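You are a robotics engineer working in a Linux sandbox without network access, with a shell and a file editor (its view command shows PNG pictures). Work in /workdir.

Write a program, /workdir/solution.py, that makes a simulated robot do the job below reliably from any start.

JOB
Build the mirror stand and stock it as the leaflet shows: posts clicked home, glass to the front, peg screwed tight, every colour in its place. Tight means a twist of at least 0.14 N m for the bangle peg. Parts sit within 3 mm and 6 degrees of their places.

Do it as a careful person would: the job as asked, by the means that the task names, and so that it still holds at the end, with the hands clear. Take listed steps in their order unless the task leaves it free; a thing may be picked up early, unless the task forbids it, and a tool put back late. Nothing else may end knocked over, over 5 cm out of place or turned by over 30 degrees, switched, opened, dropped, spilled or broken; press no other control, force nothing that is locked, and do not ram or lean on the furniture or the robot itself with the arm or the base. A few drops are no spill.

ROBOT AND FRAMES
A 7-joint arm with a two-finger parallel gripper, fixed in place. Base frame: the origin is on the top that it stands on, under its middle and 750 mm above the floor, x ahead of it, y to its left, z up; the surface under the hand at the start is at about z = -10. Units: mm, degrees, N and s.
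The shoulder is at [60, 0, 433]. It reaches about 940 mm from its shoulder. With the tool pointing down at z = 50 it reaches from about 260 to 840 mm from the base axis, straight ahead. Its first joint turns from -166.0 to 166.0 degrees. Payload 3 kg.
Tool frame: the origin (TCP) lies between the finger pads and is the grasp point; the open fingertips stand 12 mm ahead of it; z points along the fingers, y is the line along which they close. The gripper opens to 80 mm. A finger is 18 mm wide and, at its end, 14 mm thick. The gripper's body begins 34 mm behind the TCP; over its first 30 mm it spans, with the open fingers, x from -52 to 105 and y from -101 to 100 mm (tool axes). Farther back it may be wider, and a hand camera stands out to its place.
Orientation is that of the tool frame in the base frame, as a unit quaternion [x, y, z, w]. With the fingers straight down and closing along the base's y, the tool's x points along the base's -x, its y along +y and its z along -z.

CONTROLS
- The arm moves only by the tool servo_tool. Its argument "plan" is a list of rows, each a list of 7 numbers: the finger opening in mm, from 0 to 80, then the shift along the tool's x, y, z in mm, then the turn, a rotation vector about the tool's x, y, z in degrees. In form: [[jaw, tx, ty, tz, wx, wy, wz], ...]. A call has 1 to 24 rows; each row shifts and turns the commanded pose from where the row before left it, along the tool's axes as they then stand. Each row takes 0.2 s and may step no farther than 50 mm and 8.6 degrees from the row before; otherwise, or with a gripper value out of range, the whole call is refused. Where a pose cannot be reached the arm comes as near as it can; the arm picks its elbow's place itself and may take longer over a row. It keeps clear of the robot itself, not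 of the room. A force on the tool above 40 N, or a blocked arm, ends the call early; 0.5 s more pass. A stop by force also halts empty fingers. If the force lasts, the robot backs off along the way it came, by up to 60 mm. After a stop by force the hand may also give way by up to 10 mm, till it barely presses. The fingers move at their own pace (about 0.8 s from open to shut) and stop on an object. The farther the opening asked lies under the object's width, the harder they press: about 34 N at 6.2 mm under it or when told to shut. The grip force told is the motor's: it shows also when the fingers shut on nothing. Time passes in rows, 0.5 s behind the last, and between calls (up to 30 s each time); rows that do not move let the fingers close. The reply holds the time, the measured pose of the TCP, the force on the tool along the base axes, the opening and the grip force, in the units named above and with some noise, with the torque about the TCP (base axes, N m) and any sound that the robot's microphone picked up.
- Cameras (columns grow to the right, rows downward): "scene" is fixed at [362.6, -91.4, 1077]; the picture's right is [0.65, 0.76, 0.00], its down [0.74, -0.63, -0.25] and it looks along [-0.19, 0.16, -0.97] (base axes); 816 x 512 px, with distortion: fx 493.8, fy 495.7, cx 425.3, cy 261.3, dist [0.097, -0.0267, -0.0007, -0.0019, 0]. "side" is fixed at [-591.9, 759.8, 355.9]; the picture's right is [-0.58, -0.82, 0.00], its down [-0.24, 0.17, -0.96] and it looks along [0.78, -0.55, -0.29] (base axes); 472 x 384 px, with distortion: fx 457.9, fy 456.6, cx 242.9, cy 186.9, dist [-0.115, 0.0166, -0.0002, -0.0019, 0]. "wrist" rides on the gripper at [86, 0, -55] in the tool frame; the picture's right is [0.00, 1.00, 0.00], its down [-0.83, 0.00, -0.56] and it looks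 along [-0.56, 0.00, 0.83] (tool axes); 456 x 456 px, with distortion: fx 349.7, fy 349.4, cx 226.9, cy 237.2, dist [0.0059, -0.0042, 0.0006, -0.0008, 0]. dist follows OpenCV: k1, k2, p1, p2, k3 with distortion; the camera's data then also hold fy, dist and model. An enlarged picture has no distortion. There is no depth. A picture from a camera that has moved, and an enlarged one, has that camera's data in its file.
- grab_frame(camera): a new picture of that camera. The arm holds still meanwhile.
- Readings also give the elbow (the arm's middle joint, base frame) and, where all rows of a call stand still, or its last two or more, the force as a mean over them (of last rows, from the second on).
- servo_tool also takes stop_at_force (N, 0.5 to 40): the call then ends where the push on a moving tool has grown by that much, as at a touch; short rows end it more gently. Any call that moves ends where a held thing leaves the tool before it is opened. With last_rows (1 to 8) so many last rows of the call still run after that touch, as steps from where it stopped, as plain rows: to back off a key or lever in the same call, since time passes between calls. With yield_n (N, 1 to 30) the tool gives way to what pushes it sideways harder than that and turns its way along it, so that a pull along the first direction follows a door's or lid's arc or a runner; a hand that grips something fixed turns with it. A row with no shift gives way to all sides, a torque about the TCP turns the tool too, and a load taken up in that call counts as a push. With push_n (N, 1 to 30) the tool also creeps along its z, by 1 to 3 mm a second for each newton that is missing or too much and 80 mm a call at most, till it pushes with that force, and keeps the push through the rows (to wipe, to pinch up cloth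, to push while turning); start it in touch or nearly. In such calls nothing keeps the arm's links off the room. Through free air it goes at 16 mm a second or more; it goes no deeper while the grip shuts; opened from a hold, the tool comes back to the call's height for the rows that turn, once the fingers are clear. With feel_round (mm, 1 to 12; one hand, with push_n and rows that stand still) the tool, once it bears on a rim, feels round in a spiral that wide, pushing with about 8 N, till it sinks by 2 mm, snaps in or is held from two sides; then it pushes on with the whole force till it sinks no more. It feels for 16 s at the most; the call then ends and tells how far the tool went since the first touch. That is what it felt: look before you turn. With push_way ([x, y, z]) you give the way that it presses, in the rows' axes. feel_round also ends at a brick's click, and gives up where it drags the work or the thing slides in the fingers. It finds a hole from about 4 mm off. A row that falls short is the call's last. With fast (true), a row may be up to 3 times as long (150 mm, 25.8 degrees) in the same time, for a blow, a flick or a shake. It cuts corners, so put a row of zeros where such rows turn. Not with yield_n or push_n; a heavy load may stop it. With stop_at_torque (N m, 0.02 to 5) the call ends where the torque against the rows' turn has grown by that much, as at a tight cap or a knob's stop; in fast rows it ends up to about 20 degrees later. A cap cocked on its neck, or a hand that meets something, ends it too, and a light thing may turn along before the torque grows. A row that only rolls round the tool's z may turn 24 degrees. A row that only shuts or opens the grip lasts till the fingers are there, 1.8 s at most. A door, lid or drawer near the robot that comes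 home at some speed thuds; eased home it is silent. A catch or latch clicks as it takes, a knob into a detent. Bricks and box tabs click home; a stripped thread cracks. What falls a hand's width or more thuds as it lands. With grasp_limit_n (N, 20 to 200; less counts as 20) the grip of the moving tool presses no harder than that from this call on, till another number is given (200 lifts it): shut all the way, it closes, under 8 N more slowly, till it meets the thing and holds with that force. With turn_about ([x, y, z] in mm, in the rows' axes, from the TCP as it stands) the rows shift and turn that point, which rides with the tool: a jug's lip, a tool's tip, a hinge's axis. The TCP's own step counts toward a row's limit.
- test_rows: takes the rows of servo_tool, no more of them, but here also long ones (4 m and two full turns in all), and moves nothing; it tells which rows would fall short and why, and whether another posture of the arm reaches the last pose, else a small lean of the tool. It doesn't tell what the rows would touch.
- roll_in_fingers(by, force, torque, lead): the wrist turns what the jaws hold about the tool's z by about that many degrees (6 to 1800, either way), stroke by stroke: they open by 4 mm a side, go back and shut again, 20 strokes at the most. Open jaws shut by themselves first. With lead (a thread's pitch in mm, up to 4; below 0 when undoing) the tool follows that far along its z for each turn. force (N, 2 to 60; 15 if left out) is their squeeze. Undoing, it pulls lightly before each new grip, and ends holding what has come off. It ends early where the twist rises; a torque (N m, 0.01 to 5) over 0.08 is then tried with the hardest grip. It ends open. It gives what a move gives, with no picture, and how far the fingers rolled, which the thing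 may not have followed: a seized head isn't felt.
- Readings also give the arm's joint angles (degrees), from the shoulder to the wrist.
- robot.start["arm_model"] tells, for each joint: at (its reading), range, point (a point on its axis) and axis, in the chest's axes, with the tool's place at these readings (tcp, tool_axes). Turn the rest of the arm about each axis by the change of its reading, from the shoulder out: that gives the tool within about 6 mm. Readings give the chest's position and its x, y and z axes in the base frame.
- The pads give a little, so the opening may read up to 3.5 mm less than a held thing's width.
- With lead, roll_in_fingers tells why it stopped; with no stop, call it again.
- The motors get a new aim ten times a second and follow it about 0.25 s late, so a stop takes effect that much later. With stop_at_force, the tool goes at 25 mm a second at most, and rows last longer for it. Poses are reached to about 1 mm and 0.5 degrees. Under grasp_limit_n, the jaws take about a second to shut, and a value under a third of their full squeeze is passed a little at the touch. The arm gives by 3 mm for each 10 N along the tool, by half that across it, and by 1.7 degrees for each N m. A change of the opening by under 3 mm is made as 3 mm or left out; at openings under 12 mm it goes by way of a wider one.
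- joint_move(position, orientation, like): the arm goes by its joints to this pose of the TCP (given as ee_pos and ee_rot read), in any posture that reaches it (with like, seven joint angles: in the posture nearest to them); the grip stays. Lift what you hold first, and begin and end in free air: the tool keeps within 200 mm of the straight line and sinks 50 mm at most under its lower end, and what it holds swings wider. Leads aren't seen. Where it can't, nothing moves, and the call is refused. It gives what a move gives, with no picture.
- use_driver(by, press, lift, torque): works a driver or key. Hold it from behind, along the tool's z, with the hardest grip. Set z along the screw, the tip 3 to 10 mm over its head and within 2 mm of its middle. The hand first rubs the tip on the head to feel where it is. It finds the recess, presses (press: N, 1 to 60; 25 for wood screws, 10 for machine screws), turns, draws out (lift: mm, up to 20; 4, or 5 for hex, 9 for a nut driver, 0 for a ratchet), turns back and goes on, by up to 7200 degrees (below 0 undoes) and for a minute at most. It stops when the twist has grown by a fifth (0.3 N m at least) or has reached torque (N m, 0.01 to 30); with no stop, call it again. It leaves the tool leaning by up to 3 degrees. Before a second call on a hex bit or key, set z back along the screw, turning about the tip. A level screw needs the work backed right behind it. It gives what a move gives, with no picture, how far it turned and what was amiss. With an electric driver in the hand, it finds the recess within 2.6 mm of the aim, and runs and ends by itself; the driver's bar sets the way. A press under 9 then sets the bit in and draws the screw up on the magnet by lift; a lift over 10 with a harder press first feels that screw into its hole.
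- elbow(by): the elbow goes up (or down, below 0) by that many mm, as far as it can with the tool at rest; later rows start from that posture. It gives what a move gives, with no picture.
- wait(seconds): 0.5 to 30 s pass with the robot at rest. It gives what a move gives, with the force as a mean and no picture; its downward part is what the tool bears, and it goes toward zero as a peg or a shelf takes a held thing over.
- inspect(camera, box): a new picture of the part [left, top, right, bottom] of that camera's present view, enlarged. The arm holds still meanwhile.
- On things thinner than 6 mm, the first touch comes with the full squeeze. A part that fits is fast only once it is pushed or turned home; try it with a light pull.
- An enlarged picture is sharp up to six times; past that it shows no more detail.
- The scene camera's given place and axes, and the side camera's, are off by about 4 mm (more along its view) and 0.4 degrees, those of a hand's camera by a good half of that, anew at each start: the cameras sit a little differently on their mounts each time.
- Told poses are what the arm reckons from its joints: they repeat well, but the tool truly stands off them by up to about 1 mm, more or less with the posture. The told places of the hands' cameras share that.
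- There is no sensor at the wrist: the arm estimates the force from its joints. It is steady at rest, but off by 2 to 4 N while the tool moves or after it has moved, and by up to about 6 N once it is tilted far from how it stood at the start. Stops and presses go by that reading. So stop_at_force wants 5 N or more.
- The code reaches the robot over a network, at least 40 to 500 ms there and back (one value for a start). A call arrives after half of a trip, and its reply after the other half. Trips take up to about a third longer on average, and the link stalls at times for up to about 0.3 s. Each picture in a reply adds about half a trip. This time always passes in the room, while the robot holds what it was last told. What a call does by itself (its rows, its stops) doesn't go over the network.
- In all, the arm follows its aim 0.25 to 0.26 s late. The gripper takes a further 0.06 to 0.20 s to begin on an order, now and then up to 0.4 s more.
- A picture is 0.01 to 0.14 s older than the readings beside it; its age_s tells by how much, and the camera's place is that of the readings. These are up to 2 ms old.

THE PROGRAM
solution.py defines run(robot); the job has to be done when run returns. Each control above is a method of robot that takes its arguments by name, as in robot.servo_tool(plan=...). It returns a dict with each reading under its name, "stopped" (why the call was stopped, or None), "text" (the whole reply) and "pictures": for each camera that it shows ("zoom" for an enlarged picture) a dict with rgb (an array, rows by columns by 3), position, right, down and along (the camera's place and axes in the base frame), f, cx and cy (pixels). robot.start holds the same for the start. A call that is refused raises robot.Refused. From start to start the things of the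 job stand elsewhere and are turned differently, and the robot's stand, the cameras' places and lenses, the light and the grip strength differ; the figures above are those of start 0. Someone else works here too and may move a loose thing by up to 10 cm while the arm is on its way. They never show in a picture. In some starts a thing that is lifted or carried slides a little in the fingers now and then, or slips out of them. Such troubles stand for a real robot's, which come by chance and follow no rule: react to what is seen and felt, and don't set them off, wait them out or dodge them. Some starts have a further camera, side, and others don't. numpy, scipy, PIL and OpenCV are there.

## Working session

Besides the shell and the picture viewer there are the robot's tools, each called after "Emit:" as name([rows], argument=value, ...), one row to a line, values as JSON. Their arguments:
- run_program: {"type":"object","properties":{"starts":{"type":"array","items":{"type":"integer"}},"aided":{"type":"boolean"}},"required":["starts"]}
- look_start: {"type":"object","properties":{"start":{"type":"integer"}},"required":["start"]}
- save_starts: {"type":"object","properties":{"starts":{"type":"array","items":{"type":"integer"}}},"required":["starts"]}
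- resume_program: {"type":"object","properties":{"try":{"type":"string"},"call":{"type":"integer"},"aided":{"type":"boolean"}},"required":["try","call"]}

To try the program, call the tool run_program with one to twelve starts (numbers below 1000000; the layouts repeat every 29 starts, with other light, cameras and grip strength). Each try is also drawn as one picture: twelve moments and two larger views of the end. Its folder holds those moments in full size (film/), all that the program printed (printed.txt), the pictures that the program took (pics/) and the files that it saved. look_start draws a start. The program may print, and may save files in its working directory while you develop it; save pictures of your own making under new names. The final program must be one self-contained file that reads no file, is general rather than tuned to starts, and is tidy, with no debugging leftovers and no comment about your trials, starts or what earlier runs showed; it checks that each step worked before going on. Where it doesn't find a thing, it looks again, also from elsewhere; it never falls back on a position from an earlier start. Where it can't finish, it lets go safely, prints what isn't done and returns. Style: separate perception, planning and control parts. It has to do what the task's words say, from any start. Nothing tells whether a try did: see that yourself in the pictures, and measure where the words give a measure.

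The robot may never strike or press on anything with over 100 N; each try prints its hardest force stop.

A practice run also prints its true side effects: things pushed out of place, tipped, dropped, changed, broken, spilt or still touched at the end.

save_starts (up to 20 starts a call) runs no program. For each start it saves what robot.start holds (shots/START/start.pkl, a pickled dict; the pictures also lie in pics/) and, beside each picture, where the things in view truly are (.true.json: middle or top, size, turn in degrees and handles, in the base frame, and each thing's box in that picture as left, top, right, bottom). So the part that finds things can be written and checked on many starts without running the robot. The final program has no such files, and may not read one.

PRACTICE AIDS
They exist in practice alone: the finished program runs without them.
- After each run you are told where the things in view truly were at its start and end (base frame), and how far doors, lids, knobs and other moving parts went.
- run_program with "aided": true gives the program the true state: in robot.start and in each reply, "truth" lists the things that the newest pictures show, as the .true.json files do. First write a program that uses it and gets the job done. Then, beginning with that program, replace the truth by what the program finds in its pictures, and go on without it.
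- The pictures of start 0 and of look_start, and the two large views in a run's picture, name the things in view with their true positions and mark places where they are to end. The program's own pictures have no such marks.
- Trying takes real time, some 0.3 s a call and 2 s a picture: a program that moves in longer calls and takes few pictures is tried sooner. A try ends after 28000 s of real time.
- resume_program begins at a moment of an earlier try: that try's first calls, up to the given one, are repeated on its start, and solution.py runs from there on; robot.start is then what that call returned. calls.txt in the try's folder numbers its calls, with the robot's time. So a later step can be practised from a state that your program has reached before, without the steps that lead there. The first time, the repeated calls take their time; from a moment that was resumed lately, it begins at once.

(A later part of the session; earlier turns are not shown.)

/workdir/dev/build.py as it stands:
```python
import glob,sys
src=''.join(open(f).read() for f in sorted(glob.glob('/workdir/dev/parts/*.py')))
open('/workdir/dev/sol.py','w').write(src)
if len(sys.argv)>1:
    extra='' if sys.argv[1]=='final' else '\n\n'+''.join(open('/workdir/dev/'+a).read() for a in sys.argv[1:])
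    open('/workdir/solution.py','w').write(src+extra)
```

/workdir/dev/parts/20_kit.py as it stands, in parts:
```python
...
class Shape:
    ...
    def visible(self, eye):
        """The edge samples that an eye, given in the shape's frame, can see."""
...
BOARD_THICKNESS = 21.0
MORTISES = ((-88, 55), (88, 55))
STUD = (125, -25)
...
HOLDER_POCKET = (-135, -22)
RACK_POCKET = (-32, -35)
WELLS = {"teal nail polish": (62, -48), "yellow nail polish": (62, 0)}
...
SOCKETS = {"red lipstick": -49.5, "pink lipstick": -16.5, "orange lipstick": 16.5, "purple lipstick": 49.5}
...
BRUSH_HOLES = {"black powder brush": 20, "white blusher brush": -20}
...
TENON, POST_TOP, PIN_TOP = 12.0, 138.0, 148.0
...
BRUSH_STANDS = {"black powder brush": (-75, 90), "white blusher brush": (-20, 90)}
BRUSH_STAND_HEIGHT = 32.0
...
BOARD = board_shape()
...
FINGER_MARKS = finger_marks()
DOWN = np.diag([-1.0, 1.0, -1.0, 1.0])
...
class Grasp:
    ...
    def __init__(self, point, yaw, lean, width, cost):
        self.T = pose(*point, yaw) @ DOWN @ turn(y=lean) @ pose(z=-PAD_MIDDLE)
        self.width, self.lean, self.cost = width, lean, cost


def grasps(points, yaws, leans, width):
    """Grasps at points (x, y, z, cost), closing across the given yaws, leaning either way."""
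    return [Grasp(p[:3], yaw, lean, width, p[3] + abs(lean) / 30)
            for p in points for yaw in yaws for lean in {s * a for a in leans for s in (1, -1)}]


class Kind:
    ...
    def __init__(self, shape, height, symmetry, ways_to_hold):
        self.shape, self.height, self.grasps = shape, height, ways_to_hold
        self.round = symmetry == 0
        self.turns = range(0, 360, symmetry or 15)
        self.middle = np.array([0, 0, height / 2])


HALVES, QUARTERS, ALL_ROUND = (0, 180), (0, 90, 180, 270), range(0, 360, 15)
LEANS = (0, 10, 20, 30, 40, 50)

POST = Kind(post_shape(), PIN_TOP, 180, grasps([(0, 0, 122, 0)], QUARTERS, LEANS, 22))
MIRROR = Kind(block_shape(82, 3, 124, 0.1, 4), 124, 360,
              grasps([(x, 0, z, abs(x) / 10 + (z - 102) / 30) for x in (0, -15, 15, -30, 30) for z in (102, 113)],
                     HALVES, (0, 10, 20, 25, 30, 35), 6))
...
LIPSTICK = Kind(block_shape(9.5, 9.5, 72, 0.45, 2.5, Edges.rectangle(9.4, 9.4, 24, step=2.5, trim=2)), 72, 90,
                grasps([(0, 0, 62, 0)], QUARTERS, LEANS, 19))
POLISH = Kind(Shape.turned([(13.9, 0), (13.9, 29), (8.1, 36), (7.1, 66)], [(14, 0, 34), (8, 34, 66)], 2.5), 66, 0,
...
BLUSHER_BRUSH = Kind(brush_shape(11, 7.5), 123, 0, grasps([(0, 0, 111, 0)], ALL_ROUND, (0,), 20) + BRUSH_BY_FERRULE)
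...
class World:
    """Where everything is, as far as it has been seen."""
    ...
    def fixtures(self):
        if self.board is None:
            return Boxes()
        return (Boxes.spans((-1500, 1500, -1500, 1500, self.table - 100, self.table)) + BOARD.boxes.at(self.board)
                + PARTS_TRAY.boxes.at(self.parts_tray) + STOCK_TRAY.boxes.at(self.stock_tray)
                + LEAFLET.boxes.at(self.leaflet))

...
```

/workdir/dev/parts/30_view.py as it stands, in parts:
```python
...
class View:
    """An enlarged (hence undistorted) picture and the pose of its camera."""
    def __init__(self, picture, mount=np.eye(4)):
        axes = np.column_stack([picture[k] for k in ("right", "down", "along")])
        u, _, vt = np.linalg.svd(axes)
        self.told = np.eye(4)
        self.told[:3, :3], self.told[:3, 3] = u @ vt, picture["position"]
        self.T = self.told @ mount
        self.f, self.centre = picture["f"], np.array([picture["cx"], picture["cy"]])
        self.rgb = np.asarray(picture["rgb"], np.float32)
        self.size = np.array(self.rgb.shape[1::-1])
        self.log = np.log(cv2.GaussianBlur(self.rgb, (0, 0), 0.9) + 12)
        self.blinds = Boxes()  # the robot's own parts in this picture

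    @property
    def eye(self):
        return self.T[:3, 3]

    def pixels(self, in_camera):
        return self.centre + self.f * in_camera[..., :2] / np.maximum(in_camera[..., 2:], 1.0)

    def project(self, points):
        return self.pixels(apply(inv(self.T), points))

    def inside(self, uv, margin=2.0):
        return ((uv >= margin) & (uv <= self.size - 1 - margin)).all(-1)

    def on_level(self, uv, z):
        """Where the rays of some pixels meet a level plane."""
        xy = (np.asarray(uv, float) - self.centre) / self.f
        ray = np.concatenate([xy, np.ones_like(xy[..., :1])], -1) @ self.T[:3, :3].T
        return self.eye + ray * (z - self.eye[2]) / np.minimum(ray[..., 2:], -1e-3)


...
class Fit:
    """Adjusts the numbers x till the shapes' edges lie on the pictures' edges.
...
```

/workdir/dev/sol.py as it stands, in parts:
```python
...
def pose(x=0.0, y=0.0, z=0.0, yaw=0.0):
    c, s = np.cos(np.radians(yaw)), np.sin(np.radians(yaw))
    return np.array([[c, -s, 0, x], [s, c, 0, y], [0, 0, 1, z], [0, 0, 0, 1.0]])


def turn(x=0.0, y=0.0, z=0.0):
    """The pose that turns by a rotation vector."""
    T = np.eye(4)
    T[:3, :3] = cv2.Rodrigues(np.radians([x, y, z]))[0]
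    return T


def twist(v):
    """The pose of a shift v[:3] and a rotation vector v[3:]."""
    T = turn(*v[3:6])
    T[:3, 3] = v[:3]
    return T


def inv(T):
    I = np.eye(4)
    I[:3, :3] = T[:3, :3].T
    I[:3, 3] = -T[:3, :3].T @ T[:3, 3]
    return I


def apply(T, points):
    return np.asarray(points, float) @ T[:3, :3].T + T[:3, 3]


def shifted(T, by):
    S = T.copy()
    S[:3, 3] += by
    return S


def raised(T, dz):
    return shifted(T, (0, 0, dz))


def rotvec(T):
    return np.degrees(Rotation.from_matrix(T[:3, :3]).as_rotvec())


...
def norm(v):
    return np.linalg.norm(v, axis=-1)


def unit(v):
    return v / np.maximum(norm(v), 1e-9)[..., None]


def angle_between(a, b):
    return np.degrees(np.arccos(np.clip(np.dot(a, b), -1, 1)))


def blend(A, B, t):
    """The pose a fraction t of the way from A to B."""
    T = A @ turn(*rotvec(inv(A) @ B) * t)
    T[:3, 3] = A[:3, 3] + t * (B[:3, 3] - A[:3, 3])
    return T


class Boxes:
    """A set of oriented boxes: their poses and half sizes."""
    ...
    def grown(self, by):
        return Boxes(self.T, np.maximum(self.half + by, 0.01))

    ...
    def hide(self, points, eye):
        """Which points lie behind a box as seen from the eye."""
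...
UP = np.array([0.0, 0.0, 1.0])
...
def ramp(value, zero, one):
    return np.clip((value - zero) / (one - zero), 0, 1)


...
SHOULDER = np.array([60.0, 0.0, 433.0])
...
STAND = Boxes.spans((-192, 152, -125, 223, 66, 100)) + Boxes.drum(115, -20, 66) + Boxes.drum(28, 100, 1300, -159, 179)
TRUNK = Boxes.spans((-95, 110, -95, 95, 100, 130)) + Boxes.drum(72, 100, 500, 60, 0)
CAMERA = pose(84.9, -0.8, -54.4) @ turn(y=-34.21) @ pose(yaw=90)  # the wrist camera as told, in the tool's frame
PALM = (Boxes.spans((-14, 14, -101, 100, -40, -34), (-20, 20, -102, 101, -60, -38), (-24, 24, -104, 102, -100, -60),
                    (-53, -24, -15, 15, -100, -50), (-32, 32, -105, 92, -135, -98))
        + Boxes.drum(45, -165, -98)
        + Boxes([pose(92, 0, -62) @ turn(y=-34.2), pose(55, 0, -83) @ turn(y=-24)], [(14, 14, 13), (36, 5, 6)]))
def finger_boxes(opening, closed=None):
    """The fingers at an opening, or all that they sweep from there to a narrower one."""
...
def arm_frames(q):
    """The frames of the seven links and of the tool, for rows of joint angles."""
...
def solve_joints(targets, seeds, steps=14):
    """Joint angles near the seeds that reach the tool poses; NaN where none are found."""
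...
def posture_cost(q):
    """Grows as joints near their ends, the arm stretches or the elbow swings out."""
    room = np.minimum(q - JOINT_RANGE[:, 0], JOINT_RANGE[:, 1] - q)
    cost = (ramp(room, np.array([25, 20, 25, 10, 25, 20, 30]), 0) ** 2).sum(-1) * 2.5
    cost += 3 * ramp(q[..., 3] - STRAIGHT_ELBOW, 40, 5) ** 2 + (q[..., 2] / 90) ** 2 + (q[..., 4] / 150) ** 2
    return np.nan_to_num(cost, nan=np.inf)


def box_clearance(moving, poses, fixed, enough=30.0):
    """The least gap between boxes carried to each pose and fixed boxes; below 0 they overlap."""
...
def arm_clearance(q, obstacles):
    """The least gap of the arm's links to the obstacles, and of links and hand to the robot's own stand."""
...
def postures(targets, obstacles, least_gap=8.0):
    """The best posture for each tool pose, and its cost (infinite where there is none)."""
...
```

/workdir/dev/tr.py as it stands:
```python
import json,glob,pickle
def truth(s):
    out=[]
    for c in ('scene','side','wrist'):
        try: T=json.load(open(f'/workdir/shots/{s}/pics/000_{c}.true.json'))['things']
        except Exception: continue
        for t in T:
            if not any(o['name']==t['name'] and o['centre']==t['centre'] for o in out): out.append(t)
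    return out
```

```bash
cd /workdir/dev; python3 - <<'E'
import re
p='parts/20_kit.py';s=open(p).read()
s=s.replace("""        self.middle = np.array([0, 0, height / 2])
""","""        self.middle = np.array([0, 0, height / 2])
        spins = np.array([pose(yaw=a) for a in self.turns])
        for grasp in self.grasps:  # grasps that the symmetry makes alike share a family
            grasp.family = min(tuple(T.ravel()) for T in np.rint(100 * spins @ grasp.T).astype(int))
""")
s=s.replace("self.width, self.lean, self.cost = width, lean, cost","self.width, self.lean, self.cost, self.family = width, lean, cost, None")
s=s.replace("grasps([(0, 0, 62, 0)], QUARTERS, LEANS, 19)","grasps([(0, 0, 62, 0), (0, 0, 70, 0.3)], QUARTERS, LEANS, 19)")
open(p,'w').write(s)
p='parts/30_view.py';s=open(p).read()
s=s.replace("""        self.blinds = Boxes()  # the robot's own parts in this picture
""","""        self.blinds = Boxes()  # the robot's own parts in this picture
        self._edge_maps = {}
""")
s=s.replace("""    def on_level(""","""    def sees(self, points, blinds=Boxes()):
        return self.inside(self.project(points)) & ~(blinds + self.blinds).hide(points, self.eye)

    def edge_map(self, radius):
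        \"\"\"For eight directions, how clear an edge lies within a radius of each pixel.\"\"\"
        radius = int(round(radius))
        if radius not in self._edge_maps:
            gx, gy = (cv2.Sobel(self.log, -1, *order) / 8 for order in ((1, 0), (0, 1)))
            xx, yy, xy = (gx * gx).sum(2), (gy * gy).sum(2), (gx * gy).sum(2)
            direction, clear = np.arctan2(2 * xy, xx - yy) / 2, (xx + yy) / (xx + yy + 0.04 ** 2)
            disc = cv2.getStructuringElement(cv2.MORPH_ELLIPSE, (2 * radius + 1,) * 2)
            maps = [cv2.dilate(clear * np.cos(direction - k * np.pi / 8) ** 8, disc) for k in range(8)]
            self._edge_maps[radius] = np.stack([cv2.GaussianBlur(m, (0, 0), 0.3 + radius / 2) for m in maps])
        return self._edge_maps[radius]

    def on_level(""")
s+='''

def refine(views, shape, T, spread, reach=3.0, blinds=Boxes(), finest=0.4):
    """The pose near T at which a shape fits the views, and that fit.

    spread gives the expected error along and about the base axes.
    """
    middle = pose(*apply(T, shape.edges.points.mean(0)))
    local, cameras = inv(middle) @ T, [inv(view.T) @ middle for view in views]

    def scene(x):
        moved = twist(x) @ local
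        return [(view, shape, camera @ moved) for view, camera in zip(views, cameras)]

    fit = Fit(scene, np.maximum(spread, 1e-3), reach, blinds, finest)
    return middle @ twist(fit.x) @ local, fit


def disc_grid(radius, step):
    line = np.arange(-(radius // step), radius // step + 1) * step
    grid = np.array([(x, y, 0.0) for x in line for y in line])
    return grid[norm(grid) <= radius]


def sweep(views, shape, poses, radius, step, blinds=Boxes(), most=90):
    """Slides a shape level about each pose; gives the best edge score and place for each, best first."""
    shifts, found = disc_grid(radius, step), []
    for T in poses:
        total, weight = np.zeros(len(shifts)), np.zeros(len(shifts))
        for view in views:
            rows = shape.visible(apply(inv(T), view.eye))
            rows = rows[np.linspace(0, len(rows) - 1, min(most, len(rows))).astype(int)]
            points = apply(T, rows[:, :3])
            shown = ~(blinds + view.blinds).hide(points, view.eye)
            scale = view.f / norm(points.mean(0) - view.eye)
            along = view.project(points + rows[:, 3:6] @ T[:3, :3].T) - view.project(points)
            direction = np.rint(np.arctan2(along[:, 1], along[:, 0]) * 8 / np.pi + 4).astype(int) % 8
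            length = norm(along) / max(norm(along).sum(), 1e-6)
            uv = view.pixels(apply(inv(view.T), points) + (shifts @ view.T[:3, :3])[:, None])
            counts = view.inside(uv) * shown * length
            u, v = np.moveaxis(np.clip(uv + 0.5, 0, view.size - 1).astype(int), 2, 0)
            total += (view.edge_map(min(0.5 * step * scale, 20))[direction, v, u] * counts).sum(1)
            weight += counts.sum(1)
        score = total / (weight + 0.15)
        found.append((score.max(), shifted(T, shifts[score.argmax()])))
    return sorted(found, key=lambda item: -item[0])


def spun(T, angles, about=(0, 0, 0)):
    """The pose turned about the upright through one of its points, by each angle."""
    pivot = pose(*apply(T, about))
    return [pivot @ pose(yaw=a) @ inv(pivot) @ T for a in angles]


def calibrate(board_views, finger_views, board):
    """How the wrist camera sits on its mount, and the board's pose, from views of board and fingers."""
    mount = np.eye(4)

    def scene(x):
        M, B = mount @ twist(x[:6]), board @ pose(*x[6:])
        return ([(view, FINGER_MARKS, inv(CAMERA @ M)) for view in finger_views]
                + [(view, BOARD, inv(view.told @ M) @ B) for view in used])

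    used = []
    starts = []
    for shift in itertools.product((-1.5, 1.5), (-1.5, 1.5), (0,)):
        mount = pose(*shift)
        fit = Fit(scene, [2, 2, 2] + [0.01] * 7, 3.0, finest=0.15)
        starts.append((fit.score, mount @ twist(fit.x[:6])))
    mount = max(starts, key=lambda item: item[0])[1]
    for view in board_views:
        view.T = view.told @ mount
    guesses = [raised(T, dz) for T in spun(board, np.arange(-4.5, 5, 1.5)) for dz in (-12, -6, 0, 6, 12)]
    board = sweep(board_views, BOARD, guesses, 36, 4)[0][1]
    board = refine(board_views, BOARD, board, (4, 4, 4, 0, 0, 2), 6)[0]
    used = board_views
    fit = Fit(scene, [1, 1, 1, 0.3, 0.3, 0.3, 2, 2, 2, 1], 2.0)
    return mount @ twist(fit.x[:6]), board @ pose(*fit.x[6:]), fit.score
'''
open(p,'w').write(s)
E
cat > parts/52_plan2.py <<'E'


class Seat:
    """A part's place: its pose there, how far above it starts to enter, and how far it may be left to sink."""

    def __init__(self, T, entry=0.0, sink=0.0, press=6.0):
        self.T, self.entry, self.sink, self.press = T, entry, sink, press


class Station:
    """A grasp on a part at some place, with the hand's ways there and back."""

    BACK = 60.0  # the empty hand comes and goes this far in a straight line

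    def __init__(self, grasp, T, height, opening, way, cost):
        self.grasp, self.height, self.opening, self.way, self.cost = grasp, height, opening, way, cost
        self.tool = raised(T @ grasp.T, height)
        self.clear = shifted(self.tool, way * self.BACK)
        self.q = None


def stations(world, part, T, options, taking, lift, sink=0.0):
    """The grasps with which a part at T can be taken (or let go), each as a Station."""
    others = world.obstacles(part)
    own = part.kind.shape.boxes.at(T)
    found = []
    for width in {g.width for g in options}:
        group = [g for g in options if g.width == width]
        tools = np.array([T @ g.T for g in group])
        ok = (tools[:, 2, 2] < 0.15) & (box_clearance(PALM, tools, own) > -0.5)
        group, tools = [g for g, good in zip(group, ok) if good], tools[ok]
        if not group:
            continue
        best = [None] * len(group)
        for height in np.unique(np.append(np.arange(0, sink, 2.0), sink)):
            at = tools + pose(z=height) - np.eye(4)
            palm = box_clearance(PALM, at, others + STAND, 15.0)
            for spare in (9, 6, 4, 2.5) if taking else (5, 3):
                opening = min(80, max(14, width + 2 * spare))
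                fingers = finger_boxes(opening, width)
                fixed = box_clearance(fingers, at, world.fixtures(), 5.0)
                gap = box_clearance(fingers, at, others + STAND, 5.0)
                costs = (1.5 * ramp(palm, 12, 2) ** 2 + 0.8 * ramp(gap, 4, 0.5) ** 2 + ramp(fixed - gap, 0, 3)
                         + height / 12 + (6 / spare ** 2 if taking else 0.3 / spare))
                for k in np.flatnonzero((palm > 2) & (gap > 0.5)):
                    if best[k] is None or costs[k] < best[k][0]:
                        best[k] = (costs[k], height, opening)
        for grasp, tool, choice in zip(group, tools, best):
            if choice is not None:
                cost, height, opening = choice
                way = free_way(raised(tool, height), opening, others + STAND, own, lift)
                if way is not None:
                    found.append(Station(grasp, T, height, opening, way, cost + grasp.cost / 2 + 3 * abs(tool[2, 1])))
    return with_postures(found, others, lift)


def free_way(tool, opening, others, own, lift):
    """A direction in which the open hand gets clear, provided that it can also rise with the part."""
    hand = PALM + finger_boxes(opening)

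    def gap(way, length, obstacles):
        return box_clearance(hand, [shifted(tool, way * length * t) for t in (0.15, 0.35, 0.65, 1)], obstacles, 3.0).min()

    if gap(UP, lift, others) < 0.5:
        return None
    for way in (-tool[:3, 2], unit(UP - tool[:3, 2]), UP):
        if gap(way, Station.BACK, others) > 0.5 and gap(way, Station.BACK, own) > -0.5:
            return way
    return None


def with_postures(found, obstacles, lift):
    """Those stations that the arm reaches, together with their ways in and out."""
    if not found:
        return []
    q, cost = postures([s.tool for s in found], obstacles)
    for ends in ([s.clear for s in found], [raised(s.tool, lift - s.height) for s in found]):
        q_end = solve_joints(np.array(ends), q)
        cost = np.maximum(cost, np.where(arm_clearance(q_end, obstacles) > 8, posture_cost(q_end), np.inf))
    for station, angles, extra in zip(found, q, cost):
        station.q, station.cost = angles, station.cost + extra
    return [s for s in found if np.isfinite(s.cost)]


LIFT = 45.0  # straight rise after taking a part
HOVER = 14.0  # height over a seat's entry for the last look


def cheapest_pair(takes, gives):
    pairs = [(a.cost + b.cost, a, b) for a in takes for b in gives if a.grasp.family == b.grasp.family]
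    return min(pairs, key=lambda pair: pair[0], default=(np.inf, None, None))


def related(kind, found):
    families = {s.grasp.family for s in found}
    return [g for g in kind.grasps if g.family in families]


def seat_stations(world, part, seat, options):
    return stations(world, part, seat.T, options, False, seat.entry + HOVER, seat.sink)


def resting_places(world, part):
    """Free places where a part can be stood in order to take it anew."""
    if part.name in BRUSH_STANDS:
        seats = [Seat(world.stock_tray @ pose(*xy), BRUSH_STAND_HEIGHT, 14.0) for xy in BRUSH_STANDS.values()]
        taken = [p.T[:3, 3] for p in world.parts.values() if p is not part and p.T is not None]
        return [seat for seat in seats if norm(np.array(taken) - seat.T[:3, 3]).min() > 15]
    if part.kind in (POST, MIRROR):
        return []
    yaws = (0,) if part.kind.round else (0, 45, 90, 135)
    places = [world.parts_tray @ pose(x, y) for x in (-70, 0, 70) for y in (-45, 0, 48)]
    places += [world.board @ pose(x, y, -BOARD_THICKNESS) for x in range(-350, 351, 100) for y in (-125, -215)]
    places += [world.board @ pose(x, y) for x, y in ((-50, 12), (10, 12), (135, 20), (-140, 48))]
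    places = np.array([T @ pose(yaw=a) for T in places for a in yaws])
    outline = part.kind.shape.boxes.grown((8, 8, 0)).at(pose(z=1.5))
    free = box_clearance(outline, places, world.obstacles(part) + STAND) > 0.5
    places = sorted(places[free], key=lambda T: abs(norm(T[:2, 3] - SHOULDER[:2]) - 430)
                    + 0.3 * norm(T[:3, 3] - part.middle))
    return [Seat(T, 0.0, 2.0) for T in places[:14]]


def plan_transfer(world, part, seat, allowed=lambda grasp: True):
    """How to take a part, and the seat to bring it to: its own, or first a place to take it anew."""
    kind = part.kind
    takes = stations(world, part, part.T, kind.grasps, True, LIFT)
    gives = seat_stations(world, part, seat, [g for g in kind.grasps if allowed(g)])
    best = (*cheapest_pair(takes, gives), seat)
    detour = 5.0
    if takes and gives and best[0] > detour + min(s.cost for s in takes) + min(s.cost for s in gives):
        for rest in resting_places(world, part):
            cost, take, give = cheapest_pair(takes, seat_stations(world, part, rest, related(kind, takes)))
            if cost + detour < best[0]:
                again = stations(world, part, rest.T, related(kind, gives), True, LIFT)
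                cost += detour + cheapest_pair(again, gives)[0]
                if cost < best[0]:
                    best = (cost, take, give, rest)
    return best


def joint_line(a, b, step=3.0):
    return np.linspace(a, b, 2 + int(abs(b - a).max() / step))


def exits(q, load, obstacles):
    """Paths that lead from a posture up into free air, shortest first."""
    tool = arm_frames(q)[0, 7]
    outward = unit((tool[:3, 3] - SHOULDER) * (1, 1, 0))
    least = min(4.0, box_clearance(load, tool, obstacles)[0] - 0.5)
    found = [(0.0, q[None])]
    lengths = np.arange(20.0, 341, 20)
    for way, extra in ((UP, 0), (unit(UP - outward), 30), (unit(UP + outward), 30), (unit(UP - 3 * outward), 60)):
        tools = np.array([shifted(tool, way * d) for d in lengths])
        path = solve_joints(tools, q)
        ok = np.cumprod((box_clearance(load, tools, obstacles) > least) & (arm_clearance(path, obstacles) > 5))
        found += [(lengths[k] + extra, np.vstack([q, path[:k + 1]])) for k in (1, 3, 5, 8, 12, 16) if ok[k]]
    for cost, path in list(found):
        high = np.array([path[-1, 0] + path[-1, 2], -5, 0, 115, 0, 70, path[-1, 6]])
        high[0] = np.clip(high[0], -150, 115)
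        found.append((cost + 400, np.vstack([path, joint_line(path[-1], high)])))
    return sorted(found, key=lambda item: item[0])


def plan_path(world, start, goal, load):
    """Joint angles from one posture to another that keep the arm and its load clear of everything."""
    obstacles = world.obstacles()
    corners = load.corners()
    floor = 0.0 if world.board is None else world.table + 135  # above all that could have been moved unseen

    def gaps(path):
        tools = arm_frames(path)[:, 7]
        return np.minimum(box_clearance(load, tools, obstacles + STAND + TRUNK), arm_clearance(path, obstacles))

    def passable(path):
        tools = arm_frames(path)[:, 7]
        ends = norm(apply(tools[0], corners) - apply(tools[-1], corners)).max()
        if ends > 40 and (tools[:, 2, :3] @ corners.T + tools[:, 2, 3:]).min() < floor:
            return False
        gap = gaps(path)
        return gap.min() > (18 if ends > 40 else min(10, gap[0] - 1, gap[-1] - 1))

    if passable(joint_line(start, goal)):
        return joint_line(start, goal)
    ups, downs = ([(cost, path) for cost, path in exits(q, load, obstacles + STAND)
                   if gaps(path[-1])[0] > 18 and gaps(path).min() > min(4.0, gaps(q)[0] - 1)] for q in (start, goal))
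    for (_, up), (_, down) in sorted(itertools.product(ups, downs), key=lambda pair: pair[0][0] + pair[1][0]):
        across = joint_line(up[-1], down[-1])
        if passable(across):
            return np.vstack([up, across, down[::-1]])
    return None


def plan_view(world, now, points, distance, earlier=(), slant=20.0, load=Boxes(), ignore=()):
    """A posture from which the wrist camera sees the points, unlike the earlier camera poses."""
    target = points.mean(0)
    obstacles = world.obstacles()
    options = [(tilt, d, pose(*target, yaw) @ DOWN @ turn(y=34 - tilt) @ CAMERA @ pose(z=-d))
               for yaw in range(0, 360, 20) for tilt in (-15, 0, 15, 30, 42) for d in distance * np.array([1, 1.3])]
    cameras = np.array([C for _, _, C in options])
    cameras[:, :3, 3] = target - cameras[:, :3, 2] * np.array([d for _, d, _ in options])[:, None]
    tools = cameras @ inv(CAMERA)
    q, cost = postures(tools, obstacles, 25.0)
    cost[box_clearance(PALM + finger_boxes(80) + load, tools, obstacles + STAND, 40.0) < 35] = np.inf
    cost += [abs(tilt - slant) / 25 + 3 * (d / distance - 1) for tilt, d, _ in options]
    blinds = world.obstacles(*ignore).grown(-1.0) + STAND + TRUNK
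    for k in np.flatnonzero(np.isfinite(cost)):
        cost[k] += 5 * blinds.hide(points, cameras[k, :3, 3]).mean() + abs(q[k] - now).max() / 150
        cost[k] += sum(3 * ramp(norm(rotvec(inv(C) @ cameras[k])), 80, 0)
                       + 2 * ramp(angle_between(C[:3, 2], cameras[k, :3, 2]), 30, 0) for C in earlier)
    return q[cost.argmin()] if np.isfinite(cost.min()) else None
E
cat > parts/60_control.py <<'E'


# ======================================================================= control


class Setback(Exception):
    """A step did not work out; the job may try it again."""


class Arm:
    """The robot's controls in terms of poses, with its latest readings."""

    def __init__(self, robot):
        self.robot, self.reading = robot, robot.start
        self.jaw = 80.0
        self.mount = np.eye(4)  # the wrist camera's true pose in its told one
        self.sounds = ""

    def call(self, control, **arguments):
        try:
            reply = getattr(self.robot, control)(**arguments)
        except self.robot.Refused as refusal:
            raise Setback(f"{control} was refused: {refusal}") from refusal
        if "ee_pos" in reply:
            self.reading = reply
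        self.sounds += " ".join(line for line in reply["text"].splitlines() if line.startswith(("sound", "heard")))
        return reply

    @property
    def tool(self):
        T = pose(*self.reading["ee_pos"])
        T[:3, :3] = Rotation.from_quat(self.reading["ee_rot"]).as_matrix()
        return T

    @property
    def joints(self):
        return np.array(self.reading["joint angles"], float)

    @property
    def width(self):
        return self.reading["grip_width"]

    @property
    def force(self):
        return np.array(self.reading.get("mean force", self.reading["force"]), float)

    def rows(self, poses, step=40.0, angle=8.0):
        rows, at = [], self.tool
        for goal in poses:
            D = inv(at) @ goal
            n = 1 + int(max(norm(D[:3, 3]) / step, norm(rotvec(D)) / angle))
            points = [blend(at, goal, k / n) for k in range(n + 1)]
            steps = [inv(a) @ b for a, b in zip(points, points[1:])]
            rows += [[float(v) for v in (self.jaw, *S[:3, 3], *rotvec(S))] for S in steps]
            at = goal
        return rows

    def move(self, *poses, step=40.0, **options):
        """Moves the tool in straight lines; tells whether something stopped it."""
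        rows = self.rows(poses, step)
        for k in range(0, len(rows), 24):
            if self.call("servo_tool", plan=rows[k:k + 24], **options)["stopped"]:
                return True
        return False

    def set_jaw(self, opening, **options):
        self.jaw = float(opening)
        self.call("servo_tool", plan=[[self.jaw, 0, 0, 0, 0, 0, 0]] * 3, **options)

    def take_posture(self, q):
        T = arm_frames(q)[0, 7]
        return self.call("joint_move", position=T[:3, 3].tolist(),
                         orientation=Rotation.from_matrix(T[:3, :3]).as_quat().tolist(), like=q.tolist())["stopped"]

    def follow(self, path):
        """Leads the tool along a joint path, and brings the elbow back to it where it strays."""
        tools = arm_frames(path)[:, 7]
        marks = [0]
        for k in range(1, len(path) - 1):
            D = inv(tools[marks[-1]]) @ tools[k + 1]
            if norm(D[:3, 3]) > 44 or norm(rotvec(D)) > 8:
                marks.append(k)
        marks = marks[1:] + [len(path) - 1]
        for part in np.array_split(marks, 1 + len(marks) // 20):
            if self.move(*tools[part], step=48.0):
                raise Setback("the arm was stopped on its way")
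            off = inv(tools[part[-1]]) @ self.tool
            astray = norm(off[:3, 3]) > 8 or norm(rotvec(off)) > 3
            if (astray or abs(self.joints - path[part[-1]]).max() > 25) and self.take_posture(path[part[-1]]):
                raise Setback("the arm was stopped on its way")

    def look(self, points, margin=8.0):
        """An enlarged wrist picture of some points and a margin round them."""
        lens = self.robot.start["pictures"]["wrist"]
        size = lens["rgb"].shape[0]
        p = apply(inv(self.tool @ CAMERA @ self.mount), points)
        depth = np.maximum(p[:, 2:], 20)
        uv, pad = (lens["cx"], lens["cy"]) + lens["f"] * p[:, :2] / depth, lens["f"] * margin / depth
        low, high = np.clip((uv - pad).min(0), 0, size), np.clip((uv + pad).max(0), 0, size)
        side = int(np.clip((high - low).max(), size / 5, size))
        left, top = (int(v) for v in np.clip((low + high - side) / 2, 0, size - side))
        reply = self.call("inspect", camera="wrist", box=[left, top, left + side, top + side])
        view = View(reply["pictures"]["zoom"], self.mount)
        view.blinds = finger_boxes(self.width).grown(0.5).at(view.told @ inv(CAMERA)) + STAND + TRUNK
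        return view

    def overview(self):
        """The scene camera's whole view."""
        height, width = self.robot.start["pictures"]["scene"]["rgb"].shape[:2]
        return View(self.call("inspect", camera="scene", box=[0, 0, width, height])["pictures"]["zoom"])
E
cat > plant.py <<'E'
from vis import *
from tr import truth
import time,sys
LAY=pickle.load(open('/workdir/dev/lay.pkl','rb'))
def truth_pose(t,kind):
    c=t['centre'];lying=t['tilt']>30
    if not lying: return pose(*c,t['yaw'])@pose(z=-kind.height/2)
    y=t['yaw']-(90 if 'brush' in t['name'] else 0)
    return pose(*c,y)@turn(y=t['tilt'])@pose(z=-kind.height/2)
def world_of(s):
    W=World();T=truth(s);d={t['name']:t for t in T};z=d['mirror']['foot_top_z'][0]
    B,A,S=[t.copy() for t in LAY[s]];B[2,3]=z-6+BOARD_THICKNESS
    W.board=B;W.parts_tray=truth_pose(d['mirror'],MIRROR)@pose(0,-95);W.stock_tray=truth_pose(d['white blusher brush'],BLUSHER_BRUSH)@pose(20,-90);W.stock_tray[2,3]=z
    W.leaflet=B@pose(0,172,-21)@turn(x=-30)
    posts=iter(['second post','first post'])
    for t in T:
        p=W.parts[next(posts) if 'post' in t['name'] else t['name']];p.T=truth_pose(t,p.kind)
    return W
def seats(W):
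    B=W.board;o={}
    for n,xy in zip(('first post','second post'),MORTISES[::-1]): o[n]=Seat(B@pose(*xy,-TENON),TENON)
    o['mirror']=Seat(B@pose(0,55),126);o['top rail']=Seat(B@pose(0,55,126),10);o['bangle peg']=Seat(B@pose(*STUD),13)
    o['brush holder']=Seat(B@pose(*HOLDER_POCKET,-12),12);o['lipstick rack']=Seat(B@pose(*RACK_POCKET,-12),12,5)
    for n,x in SOCKETS.items(): o[n]=Seat(o['lipstick rack'].T@pose(x,0,4),24,15)
    for n in ('yellow nail polish','teal nail polish'): o[n]=Seat(B@pose(*WELLS[n],-12),12,4)
    o['bangle']=Seat(B@pose(*STUD),52,12)
    for n,y in BRUSH_HOLES.items(): o[n]=Seat(o['brush holder'].T@pose(0,y,5),40,26)
    return o
if __name__=='__main__':
  for s in map(int,sys.argv[1:]):
    W=world_of(s);t0=time.time();out=[]
    for n,seat in seats(W).items():
        p=W.parts[n]
        c,a,b,to=plan_transfer(W,p,seat,(lambda g:g.lean==0) if 'peg' in n else (lambda g:True))
        if c>3: out.append(f"{n[:10]}:{c:.1f}"+(f"/l{a.grasp.lean}/h{b.height:.0f}" if a else '')+('/RE' if to is not seat else ''))
        p.T=seat.T
    print(s,round(time.time()-t0),' '.join(out),flush=True)
E
python3 build.py; python3 plant.py 0 1 2 5 6 13 22
```

```text
0 14 bangle peg:inf lipstick r:inf red lipsti:inf pink lipst:inf orange lip:inf purple lip:inf yellow nai:4.3/l-45/h0 teal nail :inf bangle:3.1/l15/h12 white blus:4.9/l45/h10
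1 14 bangle peg:inf lipstick r:inf red lipsti:3.7/l10/h0 pink lipst:inf orange lip:inf purple lip:inf yellow nai:3.5/l-45/h0 teal nail :inf bangle:inf black powd:3.8/l90/h0 white blus:4.0/l45/h2
2 16 bangle peg:inf lipstick r:inf red lipsti:inf pink lipst:inf orange lip:inf purple lip:inf yellow nai:3.1/l-45/h0 teal nail :inf black powd:inf white blus:3.2/l45/h0
5 16 mirror:3.6/l-30/h0 bangle peg:inf brush hold:4.1/l20/h0 lipstick r:inf pink lipst:3.8/l20/h15 orange lip:3.6/l20/h15 purple lip:3.2/l10/h15 yellow nai:inf black powd:inf
6 16 brush hold:inf lipstick r:inf orange lip:4.1/l20/h15 purple lip:3.6/l10/h15 yellow nai:inf black powd:inf
13 25 top rail:inf bangle peg:6.4/l35/h0/RE lipstick r:inf pink lipst:4.2/l10/h15 orange lip:3.2/l10/h15 white blus:inf
22 27 top rail:inf bangle peg:6.4/l35/h0/RE lipstick r:inf bangle:4.1/l-15/h12 black powd:inf
```

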